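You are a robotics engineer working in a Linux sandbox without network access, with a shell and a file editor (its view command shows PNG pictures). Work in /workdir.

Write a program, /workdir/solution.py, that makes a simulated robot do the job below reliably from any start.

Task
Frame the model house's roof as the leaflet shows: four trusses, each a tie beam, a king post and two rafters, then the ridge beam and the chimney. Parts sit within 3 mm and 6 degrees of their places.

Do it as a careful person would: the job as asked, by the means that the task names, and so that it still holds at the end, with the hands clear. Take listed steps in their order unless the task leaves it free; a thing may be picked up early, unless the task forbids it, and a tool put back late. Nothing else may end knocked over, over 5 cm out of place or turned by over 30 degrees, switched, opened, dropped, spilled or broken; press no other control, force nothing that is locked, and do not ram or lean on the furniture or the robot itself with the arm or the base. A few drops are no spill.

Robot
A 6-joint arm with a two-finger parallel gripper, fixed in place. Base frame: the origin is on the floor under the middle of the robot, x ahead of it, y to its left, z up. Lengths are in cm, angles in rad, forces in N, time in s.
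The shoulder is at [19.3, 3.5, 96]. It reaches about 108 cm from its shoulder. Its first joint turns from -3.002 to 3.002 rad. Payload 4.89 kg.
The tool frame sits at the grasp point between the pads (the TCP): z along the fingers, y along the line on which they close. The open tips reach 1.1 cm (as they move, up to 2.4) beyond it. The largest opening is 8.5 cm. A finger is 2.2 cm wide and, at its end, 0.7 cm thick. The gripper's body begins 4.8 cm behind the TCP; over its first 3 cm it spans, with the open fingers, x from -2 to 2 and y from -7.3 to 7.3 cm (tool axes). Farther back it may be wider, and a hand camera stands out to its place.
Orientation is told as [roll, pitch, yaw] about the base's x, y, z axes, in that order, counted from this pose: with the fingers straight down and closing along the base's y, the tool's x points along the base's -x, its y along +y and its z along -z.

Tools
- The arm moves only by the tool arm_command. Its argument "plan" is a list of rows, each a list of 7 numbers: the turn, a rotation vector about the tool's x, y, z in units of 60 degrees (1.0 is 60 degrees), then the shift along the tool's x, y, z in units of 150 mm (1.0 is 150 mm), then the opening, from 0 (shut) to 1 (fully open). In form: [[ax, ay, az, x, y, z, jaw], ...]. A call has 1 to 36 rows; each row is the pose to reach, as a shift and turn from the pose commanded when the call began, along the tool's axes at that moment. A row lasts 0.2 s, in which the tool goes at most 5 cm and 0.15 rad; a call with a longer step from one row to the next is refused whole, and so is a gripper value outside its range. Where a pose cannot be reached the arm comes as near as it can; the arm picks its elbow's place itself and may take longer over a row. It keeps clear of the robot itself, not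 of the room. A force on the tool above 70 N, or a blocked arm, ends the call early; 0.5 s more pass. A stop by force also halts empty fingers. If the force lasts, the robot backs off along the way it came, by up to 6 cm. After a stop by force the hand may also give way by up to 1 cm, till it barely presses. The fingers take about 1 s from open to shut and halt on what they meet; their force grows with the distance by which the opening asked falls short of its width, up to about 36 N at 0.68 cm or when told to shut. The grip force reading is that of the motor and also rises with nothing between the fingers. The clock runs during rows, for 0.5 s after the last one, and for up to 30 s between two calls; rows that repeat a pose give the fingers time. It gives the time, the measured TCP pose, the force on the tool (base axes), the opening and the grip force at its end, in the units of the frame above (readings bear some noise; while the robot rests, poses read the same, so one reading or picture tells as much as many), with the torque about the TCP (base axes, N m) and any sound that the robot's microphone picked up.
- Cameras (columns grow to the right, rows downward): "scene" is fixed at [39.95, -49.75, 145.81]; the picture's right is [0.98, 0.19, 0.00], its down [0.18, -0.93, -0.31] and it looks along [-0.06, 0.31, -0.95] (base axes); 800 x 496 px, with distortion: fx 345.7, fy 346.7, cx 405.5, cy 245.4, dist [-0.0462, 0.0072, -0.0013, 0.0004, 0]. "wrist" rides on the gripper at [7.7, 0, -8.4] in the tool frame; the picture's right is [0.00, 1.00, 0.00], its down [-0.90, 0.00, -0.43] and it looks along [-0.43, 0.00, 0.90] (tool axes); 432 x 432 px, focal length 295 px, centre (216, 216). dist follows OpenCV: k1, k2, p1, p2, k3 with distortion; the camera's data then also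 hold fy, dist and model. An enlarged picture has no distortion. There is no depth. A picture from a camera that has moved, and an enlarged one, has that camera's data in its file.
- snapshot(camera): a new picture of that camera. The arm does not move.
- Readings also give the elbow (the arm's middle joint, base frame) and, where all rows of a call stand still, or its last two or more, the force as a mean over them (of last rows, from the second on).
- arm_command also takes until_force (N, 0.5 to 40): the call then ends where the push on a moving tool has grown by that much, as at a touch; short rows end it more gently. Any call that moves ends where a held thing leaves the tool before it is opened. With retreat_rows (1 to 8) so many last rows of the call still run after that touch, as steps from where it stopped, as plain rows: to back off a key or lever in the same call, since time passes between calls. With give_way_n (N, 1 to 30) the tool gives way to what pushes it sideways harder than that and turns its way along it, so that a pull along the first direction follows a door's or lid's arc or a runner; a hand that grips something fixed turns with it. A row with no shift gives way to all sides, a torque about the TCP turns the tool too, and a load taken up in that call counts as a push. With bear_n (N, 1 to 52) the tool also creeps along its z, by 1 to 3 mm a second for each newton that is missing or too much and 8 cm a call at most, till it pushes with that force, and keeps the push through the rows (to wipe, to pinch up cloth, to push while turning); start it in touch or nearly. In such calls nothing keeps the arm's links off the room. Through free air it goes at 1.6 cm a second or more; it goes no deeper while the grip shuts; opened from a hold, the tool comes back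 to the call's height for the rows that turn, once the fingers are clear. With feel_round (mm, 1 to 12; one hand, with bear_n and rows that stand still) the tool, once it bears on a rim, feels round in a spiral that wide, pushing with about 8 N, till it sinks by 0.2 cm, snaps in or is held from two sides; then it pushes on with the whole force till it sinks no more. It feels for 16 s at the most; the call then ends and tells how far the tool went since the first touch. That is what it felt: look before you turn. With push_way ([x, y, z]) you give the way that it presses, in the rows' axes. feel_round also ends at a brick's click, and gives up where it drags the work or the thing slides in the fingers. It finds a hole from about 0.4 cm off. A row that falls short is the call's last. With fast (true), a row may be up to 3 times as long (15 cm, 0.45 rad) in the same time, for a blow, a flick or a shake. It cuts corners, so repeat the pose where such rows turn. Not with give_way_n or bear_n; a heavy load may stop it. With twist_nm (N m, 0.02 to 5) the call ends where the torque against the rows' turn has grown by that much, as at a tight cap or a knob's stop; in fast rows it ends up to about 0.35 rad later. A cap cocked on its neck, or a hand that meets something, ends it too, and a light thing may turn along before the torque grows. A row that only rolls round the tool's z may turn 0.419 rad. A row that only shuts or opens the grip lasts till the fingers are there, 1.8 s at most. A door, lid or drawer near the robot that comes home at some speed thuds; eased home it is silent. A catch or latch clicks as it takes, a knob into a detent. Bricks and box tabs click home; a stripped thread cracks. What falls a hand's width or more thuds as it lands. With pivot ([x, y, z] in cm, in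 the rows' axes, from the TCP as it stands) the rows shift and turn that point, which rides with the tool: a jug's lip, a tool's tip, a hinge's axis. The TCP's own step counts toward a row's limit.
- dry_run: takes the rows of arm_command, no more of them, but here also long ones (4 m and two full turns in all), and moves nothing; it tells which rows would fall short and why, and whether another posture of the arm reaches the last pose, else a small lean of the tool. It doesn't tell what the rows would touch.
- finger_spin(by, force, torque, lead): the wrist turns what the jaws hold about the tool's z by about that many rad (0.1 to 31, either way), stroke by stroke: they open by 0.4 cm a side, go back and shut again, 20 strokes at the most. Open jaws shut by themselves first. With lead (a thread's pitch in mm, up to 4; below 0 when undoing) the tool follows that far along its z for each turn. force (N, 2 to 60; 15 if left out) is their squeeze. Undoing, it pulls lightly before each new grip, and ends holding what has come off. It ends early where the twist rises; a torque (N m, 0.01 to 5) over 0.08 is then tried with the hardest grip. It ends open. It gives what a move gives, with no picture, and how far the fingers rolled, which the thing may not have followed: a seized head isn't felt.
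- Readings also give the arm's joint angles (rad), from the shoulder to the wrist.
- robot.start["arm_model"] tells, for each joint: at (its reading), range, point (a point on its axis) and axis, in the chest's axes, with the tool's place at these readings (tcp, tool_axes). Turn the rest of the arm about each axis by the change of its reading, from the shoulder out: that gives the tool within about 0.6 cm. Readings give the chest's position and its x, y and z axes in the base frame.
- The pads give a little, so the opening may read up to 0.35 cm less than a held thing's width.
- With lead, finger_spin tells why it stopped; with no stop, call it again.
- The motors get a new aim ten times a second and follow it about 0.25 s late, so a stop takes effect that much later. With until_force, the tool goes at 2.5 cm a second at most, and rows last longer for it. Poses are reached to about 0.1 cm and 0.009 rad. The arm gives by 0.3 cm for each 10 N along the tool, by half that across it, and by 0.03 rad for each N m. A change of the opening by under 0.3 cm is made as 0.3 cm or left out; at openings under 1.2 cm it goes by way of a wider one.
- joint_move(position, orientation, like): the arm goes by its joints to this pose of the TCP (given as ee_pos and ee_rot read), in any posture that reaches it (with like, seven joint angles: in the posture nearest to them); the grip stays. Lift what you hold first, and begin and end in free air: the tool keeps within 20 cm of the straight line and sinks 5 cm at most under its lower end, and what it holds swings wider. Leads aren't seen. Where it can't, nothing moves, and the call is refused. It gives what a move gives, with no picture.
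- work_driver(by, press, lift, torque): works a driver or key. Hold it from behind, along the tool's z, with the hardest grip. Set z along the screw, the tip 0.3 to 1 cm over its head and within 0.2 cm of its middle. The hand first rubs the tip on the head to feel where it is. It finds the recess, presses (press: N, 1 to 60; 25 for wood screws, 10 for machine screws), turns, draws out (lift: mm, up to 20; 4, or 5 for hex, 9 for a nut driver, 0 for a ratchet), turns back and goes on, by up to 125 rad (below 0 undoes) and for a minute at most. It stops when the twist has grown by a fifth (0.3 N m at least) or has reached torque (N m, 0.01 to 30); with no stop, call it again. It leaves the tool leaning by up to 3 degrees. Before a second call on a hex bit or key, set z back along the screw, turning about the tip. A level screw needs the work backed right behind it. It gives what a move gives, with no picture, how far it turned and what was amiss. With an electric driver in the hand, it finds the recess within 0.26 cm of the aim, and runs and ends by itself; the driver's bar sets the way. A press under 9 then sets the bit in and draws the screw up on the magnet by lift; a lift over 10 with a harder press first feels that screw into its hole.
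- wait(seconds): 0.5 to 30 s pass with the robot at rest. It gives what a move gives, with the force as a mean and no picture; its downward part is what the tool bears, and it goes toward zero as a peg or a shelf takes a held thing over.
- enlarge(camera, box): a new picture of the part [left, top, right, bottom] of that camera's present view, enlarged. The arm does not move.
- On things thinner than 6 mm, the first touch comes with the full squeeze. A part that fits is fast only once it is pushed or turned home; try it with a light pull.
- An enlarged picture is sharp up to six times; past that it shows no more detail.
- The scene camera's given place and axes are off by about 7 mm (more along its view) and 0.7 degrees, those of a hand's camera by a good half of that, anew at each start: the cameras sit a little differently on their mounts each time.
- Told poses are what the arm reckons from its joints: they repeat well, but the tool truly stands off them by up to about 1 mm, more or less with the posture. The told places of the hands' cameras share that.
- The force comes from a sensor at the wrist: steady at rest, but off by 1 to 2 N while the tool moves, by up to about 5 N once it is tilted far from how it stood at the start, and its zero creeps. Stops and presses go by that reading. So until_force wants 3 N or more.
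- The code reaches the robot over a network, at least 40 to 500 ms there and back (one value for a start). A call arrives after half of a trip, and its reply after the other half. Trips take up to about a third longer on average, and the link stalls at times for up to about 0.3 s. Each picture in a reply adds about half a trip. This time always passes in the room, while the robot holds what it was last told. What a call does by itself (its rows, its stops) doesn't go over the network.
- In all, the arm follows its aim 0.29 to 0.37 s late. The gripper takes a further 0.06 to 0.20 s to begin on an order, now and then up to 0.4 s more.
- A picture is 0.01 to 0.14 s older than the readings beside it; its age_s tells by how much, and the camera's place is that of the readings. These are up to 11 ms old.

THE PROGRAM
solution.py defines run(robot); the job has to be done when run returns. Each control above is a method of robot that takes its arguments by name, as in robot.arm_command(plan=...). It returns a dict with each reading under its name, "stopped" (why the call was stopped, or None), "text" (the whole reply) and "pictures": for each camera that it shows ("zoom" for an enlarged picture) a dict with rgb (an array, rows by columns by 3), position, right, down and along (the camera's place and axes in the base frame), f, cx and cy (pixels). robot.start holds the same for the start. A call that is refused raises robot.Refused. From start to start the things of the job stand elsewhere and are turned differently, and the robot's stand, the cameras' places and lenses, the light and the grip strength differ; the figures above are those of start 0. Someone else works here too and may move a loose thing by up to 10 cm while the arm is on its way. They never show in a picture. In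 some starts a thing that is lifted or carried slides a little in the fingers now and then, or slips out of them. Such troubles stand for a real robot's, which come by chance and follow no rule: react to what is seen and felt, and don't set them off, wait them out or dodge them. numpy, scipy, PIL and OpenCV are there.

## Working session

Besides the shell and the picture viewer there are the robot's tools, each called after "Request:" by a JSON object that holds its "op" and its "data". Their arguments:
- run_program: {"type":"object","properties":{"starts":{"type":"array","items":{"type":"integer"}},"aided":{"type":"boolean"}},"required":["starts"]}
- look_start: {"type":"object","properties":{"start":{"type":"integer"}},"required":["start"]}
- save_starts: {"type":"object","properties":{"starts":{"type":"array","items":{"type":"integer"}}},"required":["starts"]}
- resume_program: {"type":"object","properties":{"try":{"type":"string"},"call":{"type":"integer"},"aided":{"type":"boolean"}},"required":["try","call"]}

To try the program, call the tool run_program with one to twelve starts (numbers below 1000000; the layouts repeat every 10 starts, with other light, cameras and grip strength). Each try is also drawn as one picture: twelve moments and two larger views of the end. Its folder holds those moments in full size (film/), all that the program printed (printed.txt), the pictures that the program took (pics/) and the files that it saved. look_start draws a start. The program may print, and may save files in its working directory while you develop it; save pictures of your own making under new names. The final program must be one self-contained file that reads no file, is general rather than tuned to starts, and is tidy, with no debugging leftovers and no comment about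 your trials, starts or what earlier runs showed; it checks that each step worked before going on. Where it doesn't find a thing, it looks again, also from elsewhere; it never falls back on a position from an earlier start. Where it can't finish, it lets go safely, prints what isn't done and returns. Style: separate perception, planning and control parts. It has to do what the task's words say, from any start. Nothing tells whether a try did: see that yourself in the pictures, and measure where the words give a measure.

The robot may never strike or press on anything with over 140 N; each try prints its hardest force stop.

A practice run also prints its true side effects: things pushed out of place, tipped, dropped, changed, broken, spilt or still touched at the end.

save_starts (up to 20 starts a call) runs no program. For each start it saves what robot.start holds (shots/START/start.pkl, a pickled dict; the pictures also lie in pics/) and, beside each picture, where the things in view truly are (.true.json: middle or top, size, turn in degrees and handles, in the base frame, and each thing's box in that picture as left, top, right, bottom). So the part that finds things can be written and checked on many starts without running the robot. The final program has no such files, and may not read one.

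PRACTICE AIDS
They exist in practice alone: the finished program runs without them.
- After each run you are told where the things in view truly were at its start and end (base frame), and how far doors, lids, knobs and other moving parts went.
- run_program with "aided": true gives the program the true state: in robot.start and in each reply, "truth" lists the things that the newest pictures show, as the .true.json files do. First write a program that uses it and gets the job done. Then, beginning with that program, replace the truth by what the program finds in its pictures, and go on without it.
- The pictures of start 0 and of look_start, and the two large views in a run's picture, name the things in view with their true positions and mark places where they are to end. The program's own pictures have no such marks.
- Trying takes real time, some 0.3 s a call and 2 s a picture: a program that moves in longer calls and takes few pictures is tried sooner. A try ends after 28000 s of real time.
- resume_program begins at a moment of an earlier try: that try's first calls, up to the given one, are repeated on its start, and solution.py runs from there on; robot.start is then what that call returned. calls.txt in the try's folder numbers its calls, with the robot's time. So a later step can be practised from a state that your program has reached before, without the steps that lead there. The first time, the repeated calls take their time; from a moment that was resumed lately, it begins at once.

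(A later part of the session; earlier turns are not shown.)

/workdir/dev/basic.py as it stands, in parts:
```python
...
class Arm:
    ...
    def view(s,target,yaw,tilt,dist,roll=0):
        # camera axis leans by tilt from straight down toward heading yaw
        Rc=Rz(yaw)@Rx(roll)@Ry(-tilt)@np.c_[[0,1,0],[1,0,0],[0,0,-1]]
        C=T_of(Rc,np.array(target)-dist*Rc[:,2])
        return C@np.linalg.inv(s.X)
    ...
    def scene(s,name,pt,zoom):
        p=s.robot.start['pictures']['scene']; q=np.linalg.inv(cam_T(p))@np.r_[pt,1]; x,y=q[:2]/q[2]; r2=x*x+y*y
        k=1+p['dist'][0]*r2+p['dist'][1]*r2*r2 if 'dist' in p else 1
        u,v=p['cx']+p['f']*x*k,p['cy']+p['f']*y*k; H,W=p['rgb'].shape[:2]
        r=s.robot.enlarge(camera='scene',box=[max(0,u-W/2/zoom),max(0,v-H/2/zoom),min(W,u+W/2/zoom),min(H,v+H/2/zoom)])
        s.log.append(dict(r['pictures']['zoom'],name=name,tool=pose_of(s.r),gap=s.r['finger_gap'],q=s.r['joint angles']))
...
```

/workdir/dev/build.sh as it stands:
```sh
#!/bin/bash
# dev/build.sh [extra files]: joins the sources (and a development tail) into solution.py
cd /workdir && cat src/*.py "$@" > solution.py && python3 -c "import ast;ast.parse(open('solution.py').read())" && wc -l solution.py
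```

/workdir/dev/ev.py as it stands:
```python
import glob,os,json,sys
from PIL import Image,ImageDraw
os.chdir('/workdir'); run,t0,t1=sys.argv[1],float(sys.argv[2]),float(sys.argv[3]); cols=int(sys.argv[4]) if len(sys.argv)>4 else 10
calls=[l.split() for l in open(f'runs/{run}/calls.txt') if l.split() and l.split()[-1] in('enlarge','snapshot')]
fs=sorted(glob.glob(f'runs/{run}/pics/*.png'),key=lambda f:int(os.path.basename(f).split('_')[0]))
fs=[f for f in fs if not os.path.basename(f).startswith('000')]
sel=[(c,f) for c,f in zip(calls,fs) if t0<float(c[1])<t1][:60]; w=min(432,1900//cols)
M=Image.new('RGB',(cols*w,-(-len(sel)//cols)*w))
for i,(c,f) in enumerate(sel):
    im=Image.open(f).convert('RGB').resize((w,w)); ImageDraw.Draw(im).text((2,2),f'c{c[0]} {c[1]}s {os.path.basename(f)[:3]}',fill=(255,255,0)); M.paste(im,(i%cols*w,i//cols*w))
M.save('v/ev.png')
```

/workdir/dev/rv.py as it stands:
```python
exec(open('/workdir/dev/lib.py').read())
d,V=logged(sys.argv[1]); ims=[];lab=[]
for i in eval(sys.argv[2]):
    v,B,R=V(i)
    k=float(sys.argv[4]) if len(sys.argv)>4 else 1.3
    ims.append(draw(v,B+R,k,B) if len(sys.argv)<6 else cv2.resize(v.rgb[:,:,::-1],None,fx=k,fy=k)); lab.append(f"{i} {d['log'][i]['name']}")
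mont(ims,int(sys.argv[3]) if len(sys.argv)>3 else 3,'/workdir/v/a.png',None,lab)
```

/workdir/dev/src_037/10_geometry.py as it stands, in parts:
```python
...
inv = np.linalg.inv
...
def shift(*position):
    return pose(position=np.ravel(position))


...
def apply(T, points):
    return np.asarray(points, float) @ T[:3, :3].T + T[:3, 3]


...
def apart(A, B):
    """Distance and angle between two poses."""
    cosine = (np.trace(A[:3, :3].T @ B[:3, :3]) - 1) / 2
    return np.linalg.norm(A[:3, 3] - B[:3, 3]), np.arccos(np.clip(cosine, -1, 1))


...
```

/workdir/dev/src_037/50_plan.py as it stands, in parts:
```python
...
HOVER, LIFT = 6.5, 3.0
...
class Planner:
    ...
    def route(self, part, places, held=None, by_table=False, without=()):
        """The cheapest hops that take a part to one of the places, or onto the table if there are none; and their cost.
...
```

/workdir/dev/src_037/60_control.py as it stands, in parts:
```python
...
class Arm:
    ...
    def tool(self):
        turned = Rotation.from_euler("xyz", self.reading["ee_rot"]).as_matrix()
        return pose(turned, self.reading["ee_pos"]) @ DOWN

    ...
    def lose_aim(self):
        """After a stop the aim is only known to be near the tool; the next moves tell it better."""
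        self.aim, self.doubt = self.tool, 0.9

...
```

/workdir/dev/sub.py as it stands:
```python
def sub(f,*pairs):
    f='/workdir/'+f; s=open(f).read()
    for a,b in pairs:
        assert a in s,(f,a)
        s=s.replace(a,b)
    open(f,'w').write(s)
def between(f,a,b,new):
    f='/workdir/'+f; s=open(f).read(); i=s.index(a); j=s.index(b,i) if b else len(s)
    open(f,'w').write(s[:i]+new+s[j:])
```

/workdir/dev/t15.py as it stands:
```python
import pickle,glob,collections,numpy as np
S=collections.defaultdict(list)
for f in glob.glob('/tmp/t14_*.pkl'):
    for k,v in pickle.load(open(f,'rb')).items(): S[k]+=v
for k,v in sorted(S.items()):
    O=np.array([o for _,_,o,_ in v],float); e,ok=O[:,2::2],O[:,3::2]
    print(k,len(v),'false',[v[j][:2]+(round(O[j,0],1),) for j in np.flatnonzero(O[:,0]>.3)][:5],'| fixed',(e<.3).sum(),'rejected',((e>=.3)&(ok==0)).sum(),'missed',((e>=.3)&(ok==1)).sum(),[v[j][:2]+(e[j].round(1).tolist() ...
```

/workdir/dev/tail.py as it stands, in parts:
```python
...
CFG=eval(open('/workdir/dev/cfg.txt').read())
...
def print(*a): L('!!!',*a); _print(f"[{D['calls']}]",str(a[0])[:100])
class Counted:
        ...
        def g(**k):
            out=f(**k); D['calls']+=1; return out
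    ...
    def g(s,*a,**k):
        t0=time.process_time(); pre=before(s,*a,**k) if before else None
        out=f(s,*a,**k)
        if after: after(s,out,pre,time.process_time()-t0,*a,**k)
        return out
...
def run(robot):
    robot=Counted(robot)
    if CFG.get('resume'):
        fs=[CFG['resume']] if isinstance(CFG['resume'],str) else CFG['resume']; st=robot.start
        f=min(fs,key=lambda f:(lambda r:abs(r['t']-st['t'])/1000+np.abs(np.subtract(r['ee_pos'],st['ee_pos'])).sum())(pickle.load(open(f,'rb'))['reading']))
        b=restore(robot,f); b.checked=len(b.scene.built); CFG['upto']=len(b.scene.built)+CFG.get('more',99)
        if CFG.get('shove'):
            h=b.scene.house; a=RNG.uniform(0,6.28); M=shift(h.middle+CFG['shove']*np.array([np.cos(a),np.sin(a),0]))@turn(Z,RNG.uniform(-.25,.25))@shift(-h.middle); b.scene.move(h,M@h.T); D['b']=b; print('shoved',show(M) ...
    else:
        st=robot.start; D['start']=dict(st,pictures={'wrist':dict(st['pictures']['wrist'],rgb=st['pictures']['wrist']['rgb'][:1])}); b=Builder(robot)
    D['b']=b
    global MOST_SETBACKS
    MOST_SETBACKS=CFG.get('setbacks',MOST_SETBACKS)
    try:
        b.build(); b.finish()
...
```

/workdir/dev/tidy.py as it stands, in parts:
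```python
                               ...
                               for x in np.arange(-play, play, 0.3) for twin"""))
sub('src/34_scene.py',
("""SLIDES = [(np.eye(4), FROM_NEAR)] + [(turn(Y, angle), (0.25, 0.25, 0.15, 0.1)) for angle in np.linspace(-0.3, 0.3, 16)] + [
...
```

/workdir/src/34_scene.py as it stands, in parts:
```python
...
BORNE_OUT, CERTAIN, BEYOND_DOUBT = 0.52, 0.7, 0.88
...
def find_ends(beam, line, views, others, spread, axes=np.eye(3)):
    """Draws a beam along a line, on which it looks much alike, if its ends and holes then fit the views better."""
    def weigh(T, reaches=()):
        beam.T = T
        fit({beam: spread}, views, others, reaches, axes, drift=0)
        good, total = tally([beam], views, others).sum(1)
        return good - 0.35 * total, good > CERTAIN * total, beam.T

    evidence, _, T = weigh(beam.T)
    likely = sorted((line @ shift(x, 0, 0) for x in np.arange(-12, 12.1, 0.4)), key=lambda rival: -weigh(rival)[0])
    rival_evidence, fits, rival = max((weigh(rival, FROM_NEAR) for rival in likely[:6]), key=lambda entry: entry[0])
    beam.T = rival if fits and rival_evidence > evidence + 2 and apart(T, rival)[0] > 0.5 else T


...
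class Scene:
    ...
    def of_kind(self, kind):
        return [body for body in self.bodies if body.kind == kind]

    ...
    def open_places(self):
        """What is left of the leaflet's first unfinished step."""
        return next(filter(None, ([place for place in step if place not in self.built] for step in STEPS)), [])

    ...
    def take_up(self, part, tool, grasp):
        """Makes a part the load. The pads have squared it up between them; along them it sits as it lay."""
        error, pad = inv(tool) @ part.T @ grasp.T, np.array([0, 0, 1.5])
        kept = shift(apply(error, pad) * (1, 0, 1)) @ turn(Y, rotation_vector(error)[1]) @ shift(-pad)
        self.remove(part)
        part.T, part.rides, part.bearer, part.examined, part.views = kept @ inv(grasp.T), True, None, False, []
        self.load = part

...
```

View /workdir/v/a.png

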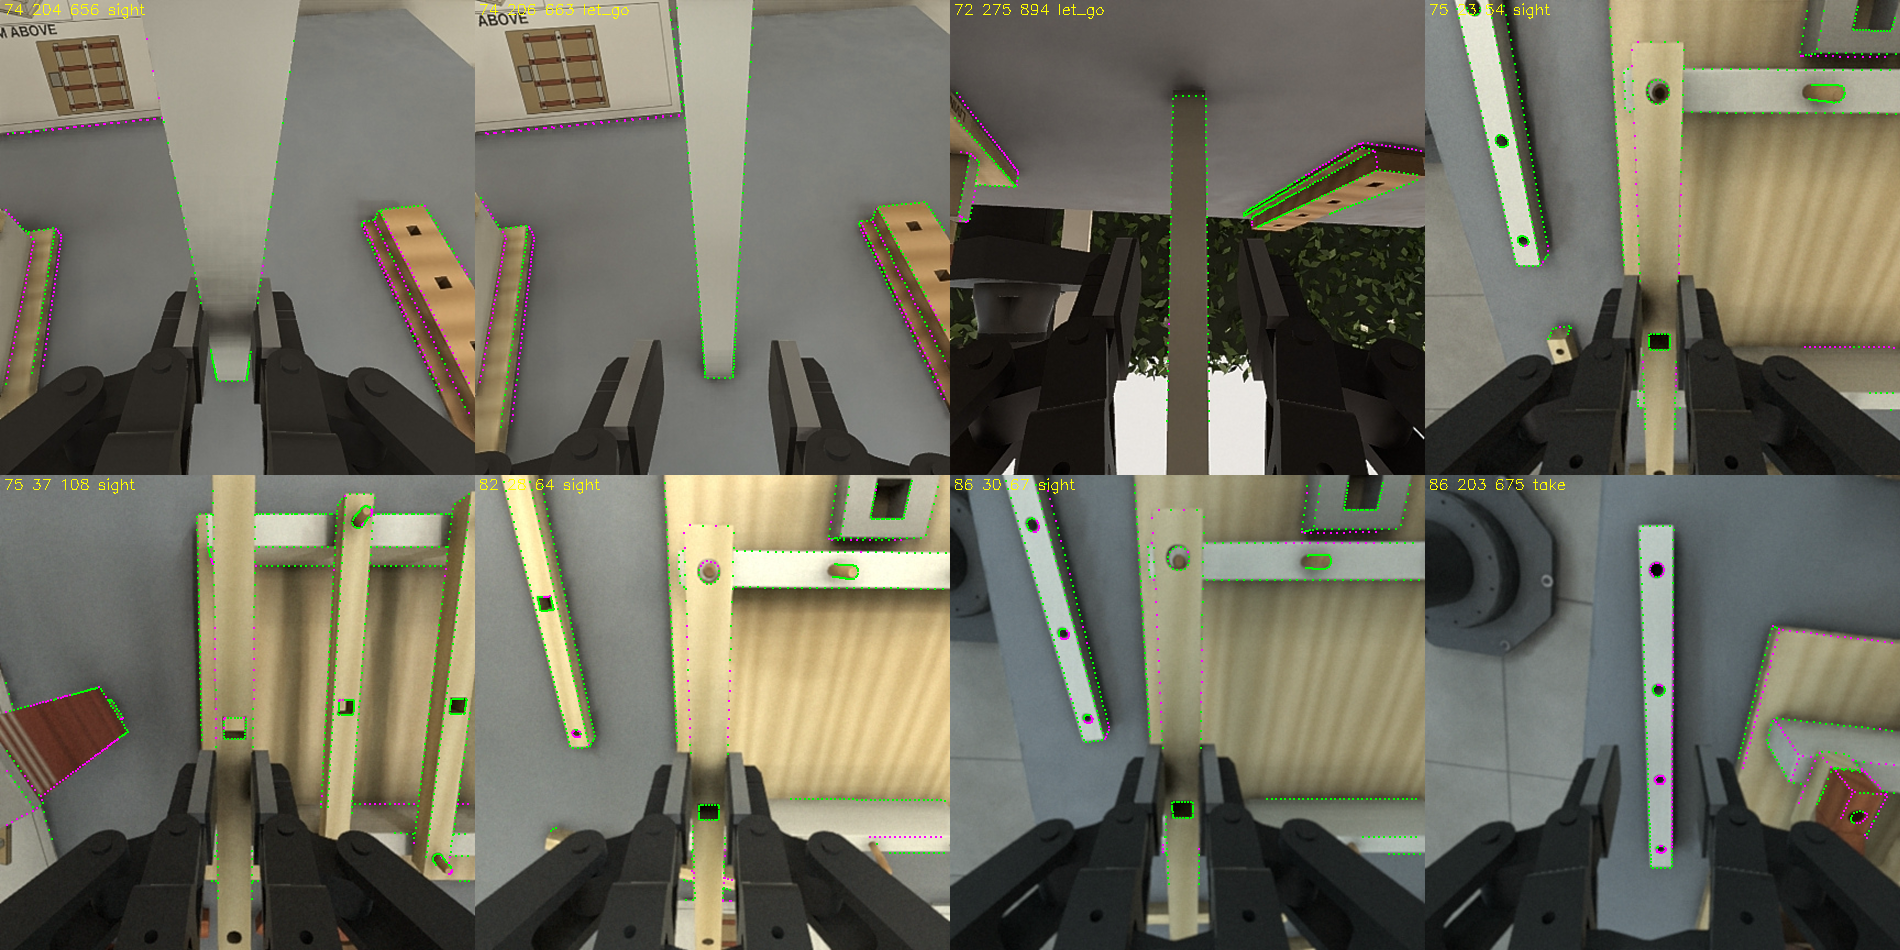

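```bash
cd /workdir && export OMP_NUM_THREADS=1 OPENBLAS_NUM_THREADS=1 && python3 - <<'E'
import sys; sys.path.insert(0,'dev')
from sub import sub
sub('src/34_scene.py',("good - 0.35 * total, good > CERTAIN * total","good - 0.35 * total, good > BORNE_OUT * total"),("apart(T, rival)[0] > 0.5 else T","apart(T, rival)[0] > 2 else T"))
sub('dev/t15.py',("(e<.3)","(e<1.3)"),("e>=.3","e>=1.3"))
E
rm -f /tmp/t14_*; L=$(ls runs/0{23,24,25,26,31}_*/log.pkl | cut -d/ -f2); A=$(echo "$L" | awk 'NR%2'); B=$(echo "$L" | awk 'NR%2==0'); (python3 dev/t14.py $A & python3 dev/t14.py $B; wait); python3 dev/t15.py
```

```text
Still running in the background as job /tmp/bash_jobs.1000/4882e1c9867b (pid 3432).
```

```bash
cat /tmp/bash_jobs.1000/4882e1c9867b/stdout /tmp/bash_jobs.1000/4882e1c9867b/stderr
```

```text
('ridge', 'let_go') 26 false [] | fixed 52 rejected 0 missed 0 [] 0.2s
('ridge', 'sight') 82 false [] | fixed 164 rejected 0 missed 0 [] 0.6s
('ridge', 'take') 29 false [] | fixed 58 rejected 0 missed 0 [] 0.2s
('tie', 'let_go') 160 false [] | fixed 317 rejected 0 missed 3 [('024_start51', 106, [2.0, 2.8]), ('025_start59', 65, [2.0, 1.2])] 0.2s
('tie', 'sight') 1084 false [('024_start51', 103, np.float64(6.8)), ('024_start51', 104, np.float64(7.2)), ('024_start51', 105, np.float64(8.0))] | fixed 2154 rejected 2 missed 12 [('024_start51', 74, [2.1, 8.1]), ('024_start51', 75, [0.9, 8.5]), ('024_start51', 103, [0.0, 8.4]), ('024_start51', 104, [1.3, 7.1]), ('024_start51', 105, [2.9, 9.5])] 0.5s
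('tie', 'take') 170 false [] | fixed 340 rejected 0 missed 0 [] 0.2s
```

```bash
cd /workdir && export OMP_NUM_THREADS=1 OPENBLAS_NUM_THREADS=1 && python3 dev/rv.py 024_start51 "(74,75,102,103,104,105,106,107)" 4 1.0; grep -n 'pic 10[2-9]' runs/024_start51/log.txt | cut -c1-170
```

```text
112:[248 t=506]   sight pic 103 load 0.70 slid [0.19 0.11] -1.1 holder 0.92 [0.   0.02] off  [-0.29  0.02  5.15] [-0.2 -1.  -0.3]
113:[251 t=511]   sight pic 104 load 0.92 slid [0. 0.] 0.0 holder 0.92 [0.04 0.03] off  [-0.03  0.    2.57] [0.2 0.1 0.2]
116:[254 t=516]   sight pic 105 load 0.91 slid [ 0. -0.] -0.0 holder 0.75 [-0.02 -0.06] off  [-0.02  0.06  0.33] [0.2 0.  0.3]
118:[257 t=522]   follow pic 106 tie True 0.91 False [43.57 70.6  84.34][-90.8  89.9 -45.7] moved [ 0.    0.05 -0.04][ 0.3 -0.2 -0.1]
122:[259 t=530]   follow pic 107 tie True 0.92 False [43.61 70.64 84.36][ 173.6   89.8 -139.9] moved [-0.02  0.    0.06][-1.4  0.2  0.2]
125:[265 t=555]   sight pic 108 load 0.85 slid [-0.04 -0.01] 0.1 house 0.93 [-0.02 -0.05] off  [0.06 0.01 5.42] [ 0.  -0.3  0.1]
126:[268 t=559]   sight pic 109 load 0.85 slid [-0.  0.] 0.0 house 0.92 [-0.02  0.  ] off  [ 0.09 -0.    2.94] [ 0.  -0.2  0.1]
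```

View /workdir/v/a.png

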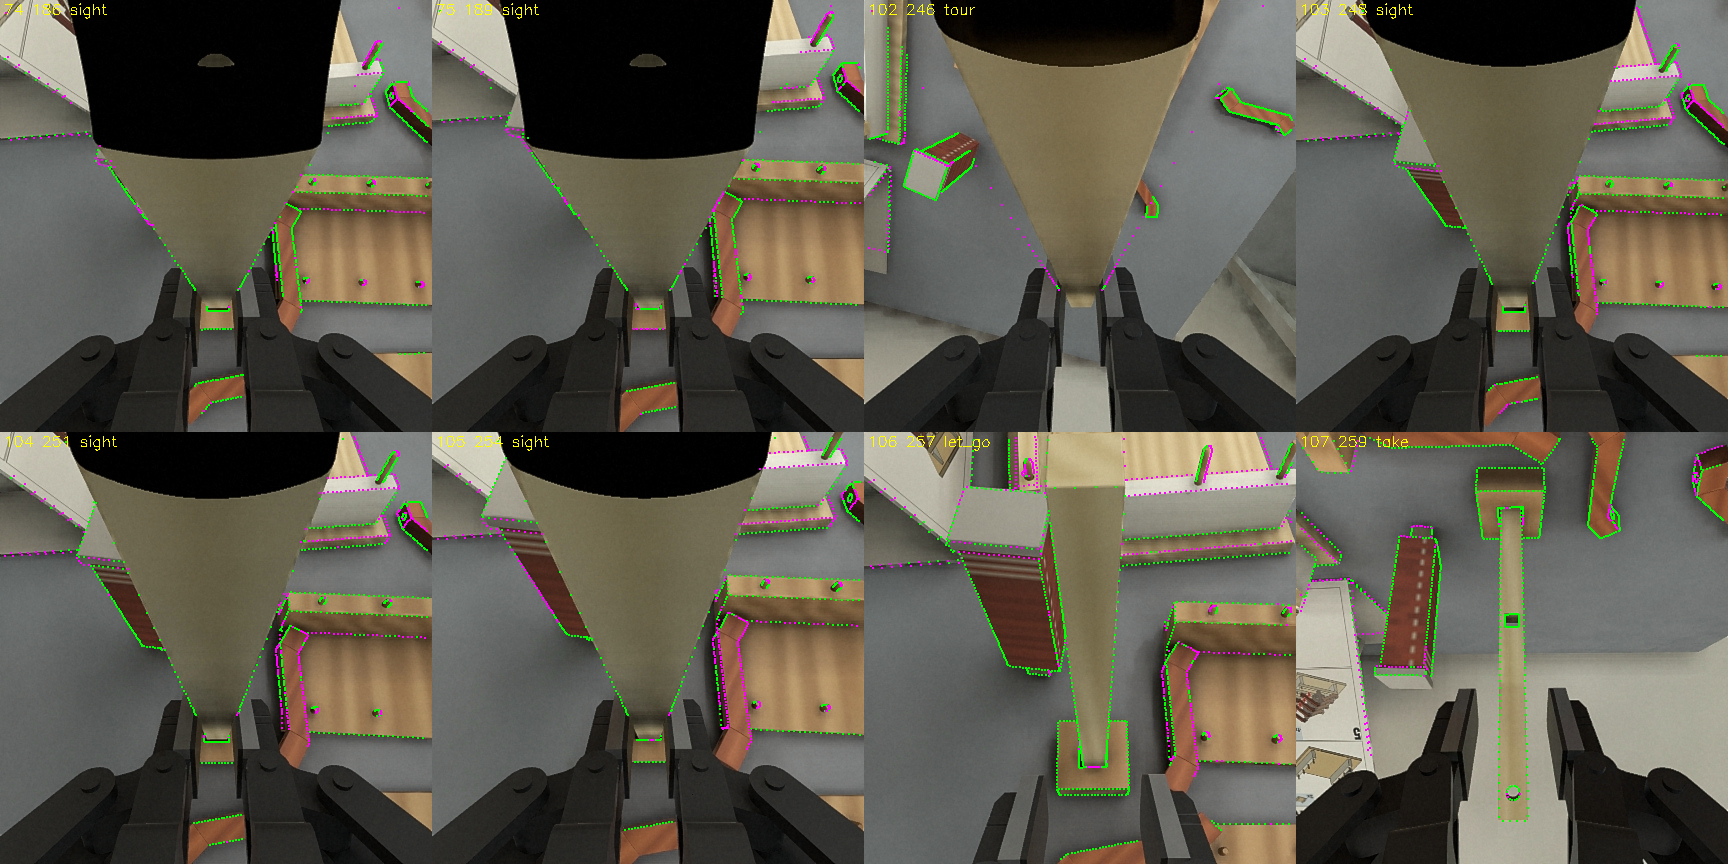

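```bash
cd /workdir && export OMP_NUM_THREADS=1 OPENBLAS_NUM_THREADS=1 && python3 - <<'E'
import sys; sys.path.insert(0,'dev')
from sub import sub
sub('src/34_scene.py',('''then fit the views better."""
    def weigh(T, reaches=()):''','''then fit the views better.

    A beam that is only seen end on is left as it is.
    """
    def weigh(T, reaches=()):'''),
("""    evidence, _, T = weigh(beam.T)
""","""    x, y, z = apply(inv(line), [view.T[:3, 3] for view in views]).T
    if (np.hypot(y, z) < 0.3 * (np.abs(x) + beam.shape.radius)).all():
        return
    evidence, _, T = weigh(beam.T)
"""),
("sorted((line @ shift(x, 0, 0) for x in np.arange(-12, 12.1, 0.4)), key","sorted((line @ shift(by * X) for by in np.arange(-12, 12.1, 0.4)), key"))
E
rm -f /tmp/t14_*; (python3 dev/t14.py 024_start51 031_start82 026_start75 & python3 dev/t14.py 025_start59 031_start86 026_start74; wait); python3 dev/t15.py | cut -c1-330
echo "dict(setbacks=12,upto=5)" > dev/cfg.txt; dev/build.sh dev/tail.py
```

```text
('ridge', 'let_go') 4 false [] | fixed 8 rejected 0 missed 0 [] 0.2s
('ridge', 'sight') 11 false [] | fixed 19 rejected 0 missed 3 [('026_start74', 204, [1.5, 6.8]), ('026_start74', 205, [0.5, 6.2])] 0.5s
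('ridge', 'take') 5 false [] | fixed 10 rejected 0 missed 0 [] 0.2s
('tie', 'let_go') 26 false [] | fixed 48 rejected 2 missed 2 [('025_start59', 65, [2.0, 1.2]), ('024_start51', 106, [9.2, 2.8])] 0.2s
('tie', 'sight') 91 false [] | fixed 163 rejected 0 missed 19 [('025_start59', 60, [3.1, 0.1]), ('025_start59', 61, [3.6, 0.0]), ('025_start59', 64, [1.8, 1.8]), ('024_start51', 74, [9.3, 8.5]), ('024_start51', 75, [9.3, 8.2])] 0.5s
('tie', 'take') 28 false [] | fixed 54 rejected 1 missed 1 [('024_start51', 112, [7.2, 0.2])] 0.2s
2688 solution.py
```

Request:
{"op": "run_program", "data": {"starts": [96]}}

```text
start 96: the program ran to its end; ended at 394 s after 168 calls; force stops 0; side effects: none; picture: runs/039_start96/film.png
truly, at the start (base frame, cm): model house middle [52.2, 43.9, 77.8], turned -42.0 degrees; rafter middle [24.4, 48.9, 74.7], turned -49.0 degrees; rafter middle [35.6, 52.8, 75.0], turned 38.0 degrees; rafter middle [56.5, 61.8, 74.7], turned 83.0 degrees; rafter middle [27.6, 57.8, 75.3], turned -164.0 degrees; rafter middle [11.6, 63.0, 74.7], turned -143.0 degrees; rafter middle [21.3, 69.9, 77.2], turned -48.0 degrees; rafter middle [19.4, 80.3, 74.7], turned -165.0 degrees; rafter middle [22.8, 71.9, 75.3], turned 0.0 degrees; tie beam middle [61.4, 26.8, 74.7], turned -144.0 degrees; king post middle [76.0, 0.8, 79.5], turned -25.0 degrees; tie beam middle [64.8, 20.2, 74.7], turned 49.0 degrees; king post middle [78.0, 5.1, 79.5], turned -25.0 degrees; tie beam middle [73.7, 20.0, 74.7], turned -126.0 degrees; king post middle [80.0, 9.4, 79.5], turned -25.0 degrees; tie beam middle [81.3, 40.8, 74.7], turned -62.0 degrees
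truly, at the end (base frame, cm): model house middle [52.2, 43.9, 77.8], turned -42.0 degrees; rafter middle [24.4, 48.9, 74.7], turned -49.0 degrees; rafter middle [35.6, 52.8, 75.0], turned 38.0 degrees; rafter middle [56.5, 61.8, 74.7], turned 83.0 degrees; rafter middle [27.6, 57.8, 75.3], turned -164.0 degrees; rafter middle [11.6, 63.0, 74.7], turned -143.0 degrees; rafter middle [21.3, 69.9, 77.2], turned -48.0 degrees; rafter middle [19.4, 80.3, 74.7], turned -165.0 degrees; rafter middle [22.8, 71.9, 75.3], turned 0.0 degrees; tie beam middle [47.4, 36.1, 79.9], turned 138.0 degrees; king post middle [76.0, 0.8, 79.5], turned -25.0 degrees; tie beam middle [51.4, 40.5, 79.9], turned -42.0 degrees; king post middle [78.0, 5.1, 79.5], turned -25.0 degrees; tie beam middle [59.5, 49.4, 79.9], turned 138.0 degrees; king post middle [47.4, 36.1, 84.3], turned -42.0 degrees; tie beam middle [55.5, 45.0, 79.9], turned 138.0 degrees
[139] Trying again: a part slipped out of the fingers.
```

```bash
cd /workdir && cut -c1-170 runs/039_start96/log.txt | grep -v 'press\|grip\|detect\|checkp' | sed -n 18,60p
```

```text
[80 t=186]   sight pic 30 load 0.84 slid [-0.02  0.01] 0.2 house 0.92 [-0.01 -0.02] off  [-0.   -0.01  2.97] [-0.3 -0.3  0.2]
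[83 t=192]   sight pic 31 load 0.88 slid [ 0.   -0.01] 0.1 house 0.87 [0. 0.] off  [ 0.01 -0.01  0.06] [ 0.1 -0.1  0.2]
[86 t=198]   follow pic 32 tie True 0.91 False [51.37 40.58 79.89][  0.1   0.1 -42. ] moved [-0.03  0.03  0.02][-0.   0.3  0.1]
[86 t=198] ENTER tie beam 2 True [-0.02  0.02  0.04][0.1 0.2 0.2]
[86 t=198]  route tie [81.3 40.9 74.7] 4.2 [(1.4, 3.0, 'house', 'lean 0 camz 0.00')] 0.3s
[86 t=198] TAKE tie [81.34 40.88 74.67][ -0.   -0.  118.5] tip [ 1.7  0.  -0.2] lean 0 camz 0.00
[89 t=210]   follow pic 33 tie True 0.89 True [81.32 40.77 74.67][ -0.   -0.  118.5] moved [-0.08  0.08  0.  ][ 0. -0.  0.]
[92 t=218] PUT tie beam 3
[95 t=228]   sight pic 34 load 0.85 slid [0.02 0.  ] -0.3 house 0.90 [0.   0.02] off  [0.04 0.   5.47] [ 0.1  0.3 -0.2]
[98 t=232]   sight pic 35 load 0.82 slid [-0.   -0.01] 0.2 house 0.93 [-0.01 -0.03] off  [0.03 0.04 3.04] [ 0.3  0.1 -0.2]
[102 t=239]   sight pic 36 load 0.88 slid [ 0.01 -0.01] -0.1 house 0.88 [-0.    0.02] off  [0.02 0.01 0.09] [-0.2  0.1  0.2]
[105 t=246]   follow pic 37 tie True 0.94 False [55.4  45.07 79.9 ][ -0.2  -0.2 -42. ] moved [-0.05  0.03  0.01][-0.  -0.3  0.1]
[105 t=246] ENTER tie beam 3 True [-0.04  0.04  0.06][-0.2 -0.1  0.3]
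[105 t=246]  route tie [73.7 20.1 74.7] 4.2 [(1.4, 3.0, 'house', 'lean 0 camz 0.00')] 0.4s
[105 t=246] TAKE tie [73.71 20.08 74.67][-0.  -0.  54.5] tip [ 1.7  0.  -0.2] lean 0 camz 0.00
[109 t=261]   follow pic 38 tie True 0.92 True [73.62 20.02 74.67][-0.  -0.  54.5] moved [-0.11  0.04  0.  ][ 0. -0. -0.]
[112 t=269] PUT tie beam 4
[116 t=282]   sight pic 39 load 0.84 slid [-0.01 -0.03] 0.1 house 0.90 [0.01 0.01] off  [-0.03  0.04  5.53] [-0.   0.1 -0.3]
[119 t=286]   sight pic 40 load 0.82 slid [-0.04  0.03] -0.0 house 0.93 [-0.02  0.02] off  [-0.02 -0.    2.94] [-0.   0.1 -0.3]
[123 t=293]   sight pic 41 load 0.84 slid [-0.01  0.01] 0.1 house 0.86 [ 0.02 -0.02] off  [-0.02 -0.   -0.  ] [-0.  -0.2  0.1]
[126 t=299]   follow pic 42 tie True 0.92 False [59.43 49.53 79.89][ -0.1  -0.1 -42. ] moved [-0.03  0.05  0.04][-0.1  0.1  0.1]
[126 t=299] ENTER tie beam 4 True [-0.06  0.04  0.04][-0.1 -0.1  0.2]
[132 t=308] ROOF house 0.81 [0.01 0.07] [0.78, 0.93, 0.93, 0.87]
[132 t=308]  route post [82.  13.7 79.5] 3.7 [(1.4, 3.0, 'house', 'lean 0 camz 0.00')] 0.9s
[132 t=308] TAKE post [81.97 13.68 74.57][ -0.   -0.  154.8] tip [0.  0.  6.4] lean 0 camz 0.00
[135 t=318]   follow pic 46 post True 0.96 True [82.   13.6  74.57][ -0.   -0.  155.1] moved [-0.07  0.05  0.  ][-0.  -0.   0.3]
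[138 t=327] PUT king post 1
[139 t=332] !!! Trying again: a part slipped out of the fingers.
[139 t=332] DROP post [58.4 32.8 88.9] house frame [10.4 -4.2 15. ]
[150 t=360]   examine pic 51 post True 0.89 False [62.3  24.23 74.43][  79.9    1.  -105.2] moved [-0.    0.03  0.02][-0.  -0.  -0.3]
[150 t=360]  route post [57.6 25.5 75.3] inf [] 0.0s
[150 t=360]  route post [80.   9.4 79.5] 3.7 [(1.4, 3.0, 'house', 'lean 0 camz 0.00')] 0.2s
[150 t=360] TAKE post [79.99  9.42 74.57][  0.    0.  155.2] tip [0.  0.  6.4] lean 0 camz 0.00
[153 t=366]   follow pic 52 post True 0.94 True [79.87  9.44 74.57][  0.    0.  155.3] moved [0.12 0.04 0.  ][-0.   0.   0.1]
[156 t=375] PUT king post 1
[158 t=379]   sight pic 53 load 0.93 slid [0.03 0.  ] 0.2 house 0.84 [-0.02 -0.04] off  [-0.05  0.01  4.15] [-0.3 -0.2  0.1]
[161 t=383]   sight pic 54 load 0.95 slid [ 0. -0.] 0.2 house 0.84 [-0.03  0.01] off  [0.09 0.04 1.75] [ 0.1 -0.3  0. ]
[165 t=388]   sight pic 55 load 0.96 slid [-0.01  0.01] 0.1 house 0.75 [-0.04 -0.01] off  [ 0.06 -0.    0.02] [-0.1 -0.  -0. ]
[168 t=394]   follow pic 56 post True 0.85 False [47.38 36.2  79.33][ -0.1   0.6 138.1] moved [ 0.05 -0.04 -0.03][-0.1  0.5  0.2]
[168 t=394] ENTER king post 1 True [-0.01 -0.04 -0.01][-0.   0.5  0.2]
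[168 t=394] END cpu 48
```

```bash
cd /workdir && grep -n -A22 '^def find_ends' src/34_scene.py && ls runs/039_start96/ck* && python3 - <<'E'
import sys; sys.path.insert(0,'dev')
from sub import sub
if 'holding' not in open('dev/tail.py').read():
    sub('dev/tail.py',("""        if CFG.get('shove'):""","""        if CFG.get('foreign'):
            b.arm.reading=st; b.arm.lose_aim(); D['b']=b
            if CFG.get('holding'):
                part=min(b.scene.of_kind(CFG['holding']),key=lambda p:np.linalg.norm(p.middle-b.arm.tool[:3,3])); g=b.planner.route(part,b.scene.open_places()[:1])[0][0].grasp
                b.scene.take_up(part,shift(0,0,-LIFT)@b.arm.tool,g); b.arm.opening,b.arm.held_width=0,g.width
        if CFG.get('shove'):"""))
E
echo "dict(setbacks=8,more=1,foreign=1,holding='tie',resume='/workdir/runs/039_start96/ck86.pkl')" > dev/cfg.txt; dev/build.sh dev/tail.py
```

```text
56:def find_ends(beam, line, views, others, spread, axes=np.eye(3)):
57-    """Draws a beam along a line, on which it looks much alike, if its ends and holes then fit the views better.
58-
59-    A beam that is only seen end on is left as it is.
60-    """
61-    def weigh(T, reaches=()):
62-        beam.T = T
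63-        fit({beam: spread}, views, others, reaches, axes, drift=0)
64-        good, total = tally([beam], views, others).sum(1)
65-        return good - 0.35 * total, good > BORNE_OUT * total, beam.T
66-
67-    x, y, z = apply(inv(line), [view.T[:3, 3] for view in views]).T
68-    if (np.hypot(y, z) < 0.3 * (np.abs(x) + beam.shape.radius)).all():
69-        return
70-    evidence, _, T = weigh(beam.T)
71-    likely = sorted((line @ shift(by * X) for by in np.arange(-12, 12.1, 0.4)), key=lambda rival: -weigh(rival)[0])
72-    rival_evidence, fits, rival = max((weigh(rival, FROM_NEAR) for rival in likely[:6]), key=lambda entry: entry[0])
73-    beam.T = rival if fits and rival_evidence > evidence + 2 and apart(T, rival)[0] > 2 else T
74-
75-
76-@functools.lru_cache(None)
77-def resting_faces(kind, slope=0.0):
78-    """The planes on which a thing can lie still, even on such a slope."""
runs/039_start96/ck105.pkl
runs/039_start96/ck126.pkl
runs/039_start96/ck132.pkl
runs/039_start96/ck140.pkl
runs/039_start96/ck146.pkl
runs/039_start96/ck168.pkl
runs/039_start96/ck46.pkl
runs/039_start96/ck66.pkl
runs/039_start96/ck86.pkl
2693 solution.py
```

Request:
{"op": "resume_program", "data": {"try": "037_start96", "call": 92}}

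```text
start 96: the program ran to its end; ended at 256 s after 13 calls; force stops 0; side effects: none; picture: runs/040_start96/film.png
truly, at the start (base frame, cm): model house middle [52.2, 43.9, 77.8], turned -42.0 degrees; rafter middle [24.4, 48.9, 74.7], turned -49.0 degrees; rafter middle [35.6, 52.8, 75.0], turned 38.0 degrees; rafter middle [56.5, 61.8, 74.7], turned 83.0 degrees; rafter middle [27.6, 57.8, 75.3], turned -164.0 degrees; rafter middle [11.6, 63.0, 74.7], turned -143.0 degrees; rafter middle [21.3, 69.9, 77.2], turned -48.0 degrees; rafter middle [19.4, 80.3, 74.7], turned -165.0 degrees; rafter middle [22.8, 71.9, 75.3], turned 0.0 degrees; tie beam middle [61.4, 26.8, 74.7], turned -144.0 degrees; king post middle [76.0, 0.8, 79.5], turned -25.0 degrees; tie beam middle [64.8, 20.2, 74.7], turned 49.0 degrees; king post middle [78.0, 5.1, 79.5], turned -25.0 degrees; tie beam middle [73.7, 20.0, 74.7], turned -126.0 degrees; king post middle [80.0, 9.4, 79.5], turned -25.0 degrees; tie beam middle [81.3, 40.8, 74.7], turned -62.0 degrees
truly, at the end (base frame, cm): model house middle [52.2, 43.9, 77.8], turned -42.0 degrees; rafter middle [24.4, 48.9, 74.7], turned -49.0 degrees; rafter middle [35.6, 52.8, 75.0], turned 38.0 degrees; rafter middle [56.5, 61.8, 74.7], turned 83.0 degrees; rafter middle [27.6, 57.8, 75.3], turned -164.0 degrees; rafter middle [11.6, 63.0, 74.7], turned -143.0 degrees; rafter middle [21.3, 69.9, 77.2], turned -48.0 degrees; rafter middle [19.4, 80.3, 74.7], turned -165.0 degrees; rafter middle [22.8, 71.9, 75.3], turned 0.0 degrees; tie beam middle [47.4, 36.1, 79.9], turned 138.0 degrees; king post middle [76.0, 0.8, 79.5], turned -25.0 degrees; tie beam middle [51.4, 40.5, 79.9], turned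 -42.0 degrees; king post middle [78.0, 5.1, 79.5], turned -25.0 degrees; tie beam middle [73.7, 20.0, 74.7], turned -126.0 degrees; king post middle [80.0, 9.4, 79.5], turned -25.0 degrees; tie beam middle [55.5, 45.0, 79.9], turned 138.0 degrees
```

```bash
cd /workdir && cut -c1-170 $(ls -d runs/* | tail -1)/log.txt | head -40; echo "dict(setbacks=10,more=2,foreign=1,resume='/workdir/runs/039_start96/ck105.pkl')" > dev/cfg.txt
```

```text
[86 t=222]  route tie [81.3 40.9 74.7] 4.2 [(1.4, 3.0, 'house', 'lean 0 camz 0.00')] 2.6s
[86 t=222]  route tie [81.3 40.8 77.7] 2.4 [(1.4, 0.0, 'house', 'lean 0 camz 0.00')] 0.1s
[86 t=222] PUT tie beam 3
[89 t=235]   sight pic 0 load 0.44 slid [ 7.99 -0.01] 0.2 house 0.92 [0.01 0.01] off  [7.99 0.05 5.45] [ 0.2 -0.2 -0. ]
[92 t=242]   sight pic 1 load 0.73 slid [-0.01  0.  ] 0.0 house 0.83 [-0.04  0.01] off  [0.07 0.01 3.04] [0.1 0.2 0.4]
[94 t=246]   press True twist 0.03 dF [ 0.2 -0.5 -0.2] short [ 0.03 -0.04 -0.  ]
[95 t=248]   press False twist 0.02 dF [ 0.7 -1.8  6.4] short [ 0.02 -0.05  0.27]
[96 t=248]   sight pic 2 load 0.78 slid [ 0.01 -0.01] -0.0 house 0.89 [-0.02  0.01] off  [ 0.08 -0.01  0.1 ] [ 0.1 -0.1  0.1]
[97 t=252]   grip 3.0 gap 2.99 0.0 F [-0.3, 0.0, 0.8]
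[99 t=255]   follow pic 3 tie True 0.87 False [55.49 45.01 79.92][  0.1   0.5 -42.1] moved [0.04 0.06 0.02][-0.1  0.5 -0. ]
[99 t=255] ENTER tie beam 3 True [0.1  0.04 0.08][0.  0.5 0.1]
[99 t=255] --- checkpoint 99 built 3
[99 t=255] END cpu 6
```

Request:
{"op": "resume_program", "data": {"try": "037_start96", "call": 105}}

```text
start 96: the program ran to its end; ended at 522 s after 125 calls; force stops 0; side effects: none; picture: runs/041_start96/film.png
truly, at the start (base frame, cm): model house middle [52.2, 43.9, 77.8], turned -42.0 degrees; rafter middle [24.4, 48.9, 74.7], turned -49.0 degrees; rafter middle [35.6, 52.8, 75.0], turned 38.0 degrees; rafter middle [56.5, 61.8, 74.7], turned 83.0 degrees; rafter middle [27.6, 57.8, 75.3], turned -164.0 degrees; rafter middle [11.6, 63.0, 74.7], turned -143.0 degrees; rafter middle [21.3, 69.9, 77.2], turned -48.0 degrees; rafter middle [19.4, 80.3, 74.7], turned -165.0 degrees; rafter middle [22.8, 71.9, 75.3], turned 0.0 degrees; tie beam middle [61.4, 26.8, 74.7], turned -144.0 degrees; king post middle [76.0, 0.8, 79.5], turned -25.0 degrees; tie beam middle [64.8, 20.2, 74.7], turned 49.0 degrees; king post middle [78.0, 5.1, 79.5], turned -25.0 degrees; tie beam middle [73.7, 20.0, 74.7], turned -126.0 degrees; king post middle [80.0, 9.4, 79.5], turned -25.0 degrees; tie beam middle [81.3, 40.8, 74.7], turned -62.0 degrees
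truly, at the end (base frame, cm): model house middle [52.2, 43.9, 77.8], turned -42.0 degrees; rafter middle [24.4, 48.9, 74.7], turned -49.0 degrees; rafter middle [35.6, 52.8, 75.0], turned 38.0 degrees; rafter middle [56.5, 61.8, 74.7], turned 83.0 degrees; rafter middle [27.6, 57.8, 75.3], turned -164.0 degrees; rafter middle [11.6, 63.0, 74.7], turned -143.0 degrees; rafter middle [21.3, 69.9, 77.2], turned -48.0 degrees; rafter middle [19.4, 80.3, 74.7], turned -165.0 degrees; rafter middle [22.8, 71.9, 75.3], turned 0.0 degrees; tie beam middle [47.5, 36.1, 79.9], turned 138.0 degrees; king post middle [76.0, 0.8, 79.5], turned -25.0 degrees; tie beam middle [51.4, 40.5, 79.9], turned -42.0 degrees; king post middle [78.0, 5.1, 79.5], turned -25.0 degrees; tie beam middle [59.5, 49.4, 79.9], turned 138.0 degrees; king post middle [80.0, 9.4, 79.5], turned -25.0 degrees; tie beam middle [55.5, 45.0, 79.9], turned -42.0 degrees
[128] Trying again: the house may have moved.
[157] Trying again: a part slipped out of the fingers.
```

```bash
cd /workdir && cut -c1-150 $(ls -d runs/* | tail -1)/log.txt | grep '!!!\|ENTER\|ROOF\|PUT\|TAKE\|examine\|Error' | head -40
```

```text
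[105 t=250] TAKE tie [73.71 20.08 74.67][-0.  -0.  54.5] tip [ 1.7  0.  -0.2] lean 0 camz 0.00
[112 t=275] PUT tie beam 4
[128 t=307]   examine pic 6 house True 0.84 True [53.47 42.84 73.94][  0.   -0.  -42.2] moved [0.01 0.1  0.  ][0. 0. 0.]
[128 t=307] !!! Trying again: the house may have moved.
[128 t=307] PUT tie beam 4
[141 t=331] ENTER tie beam 4 True [0.05 0.08 0.04][ 0.1  0.  -0. ]
[147 t=340] ROOF house 0.75 [0.02 0.08] [0.81, 0.92, 0.53, 0.87]
[151 t=347]   examine pic 15 tie True 0.94 False [62.3  38.86 79.87][ -0.2   0.  -42.2] moved [-0.02 -0.01  0.02][-1.3  0.   0. ]
[151 t=347] TAKE tie [62.3  38.86 79.87][ -0.2   0.  -42.2] tip [1.7 0.  0. ] lean 0 camz -0.00
[156 t=368] PUT None
[157 t=370] !!! Trying again: a part slipped out of the fingers.
[168 t=390]   examine pic 21 tie True 0.93 False [62.34 38.93 79.85][  0.1  -0.2 125.2] moved [-0.    0.02 -0.06][ 1.4 -0.   0. ]
[168 t=390] TAKE tie [62.34 38.93 79.85][  0.1  -0.2 125.2] tip [1.7 0.  0. ] lean 0 camz 0.00
[173 t=411] PUT None
[183 t=430] TAKE tie [66.37 20.02 74.71][  0.1  -0.5 116.9] tip [ 1.7  0.  -0.2] lean 0 camz 0.01
[188 t=440] PUT tie beam 3
[206 t=475] ENTER tie beam 3 True [-0.    0.04  0.06][-0.1 -0.2  0.2]
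[212 t=483] ROOF house 0.82 [0.04 0.06] [0.87, 0.93, 0.8, 0.92]
[212 t=483] TAKE post [81.97 13.68 74.57][ -0.   -0.  154.8] tip [0.  0.  6.4] lean 0 camz 0.00
[218 t=502] PUT king post 1
[230 t=522] ENTER king post 1 True [-0.   -0.07 -0.01][ 0.1 -0.6  0.2]
```

```bash
cd /workdir && cp -r src dev/src_041 && dev/build.sh && python3 - <<'E'
import glob,os,json,numpy as np
run='037_start95'
calls=[l.split() for l in open(f'runs/{run}/calls.txt') if l.split() and l.split()[-1] in('enlarge','snapshot')]
fs=sorted(glob.glob(f'runs/{run}/pics/*.json'),key=lambda f:int(os.path.basename(f).split('_')[0])); fs=[f for f in fs if not os.path.basename(f).startswith('000')]
out=[];last=None
for c,f in zip(calls,fs):
    j=json.load(open(f)); d=np.array(j['along'])+np.array(j['right'])*(216-j['cx'])/j['f']+np.array(j['down'])*(216-j['cy'])/j['f']; p=np.array(j['position']); g=(p+d*(77-p[2])/d[2])[:2]
    if last is None or np.linalg.norm(g-last)>8: out.append([c[1],g.round().astype(int).tolist(),0]); last=g
    out[-1][2]+=1
print([o for o in out if o[2]>5])
E
```

```text
2550 solution.py
[['281.2', [68, 48], 6], ['431.4', [61, 45], 7], ['547.2', [38, 78], 9], ['1095.4', [58, 70], 8], ['1856.0', [68, 47], 6], ['1906.1', [63, 45], 6], ['1935.0', [71, 54], 10]]
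```

```bash
cd /workdir && python3 dev/ev.py 037_start95 545 650 6
```

```text
(no output)
```

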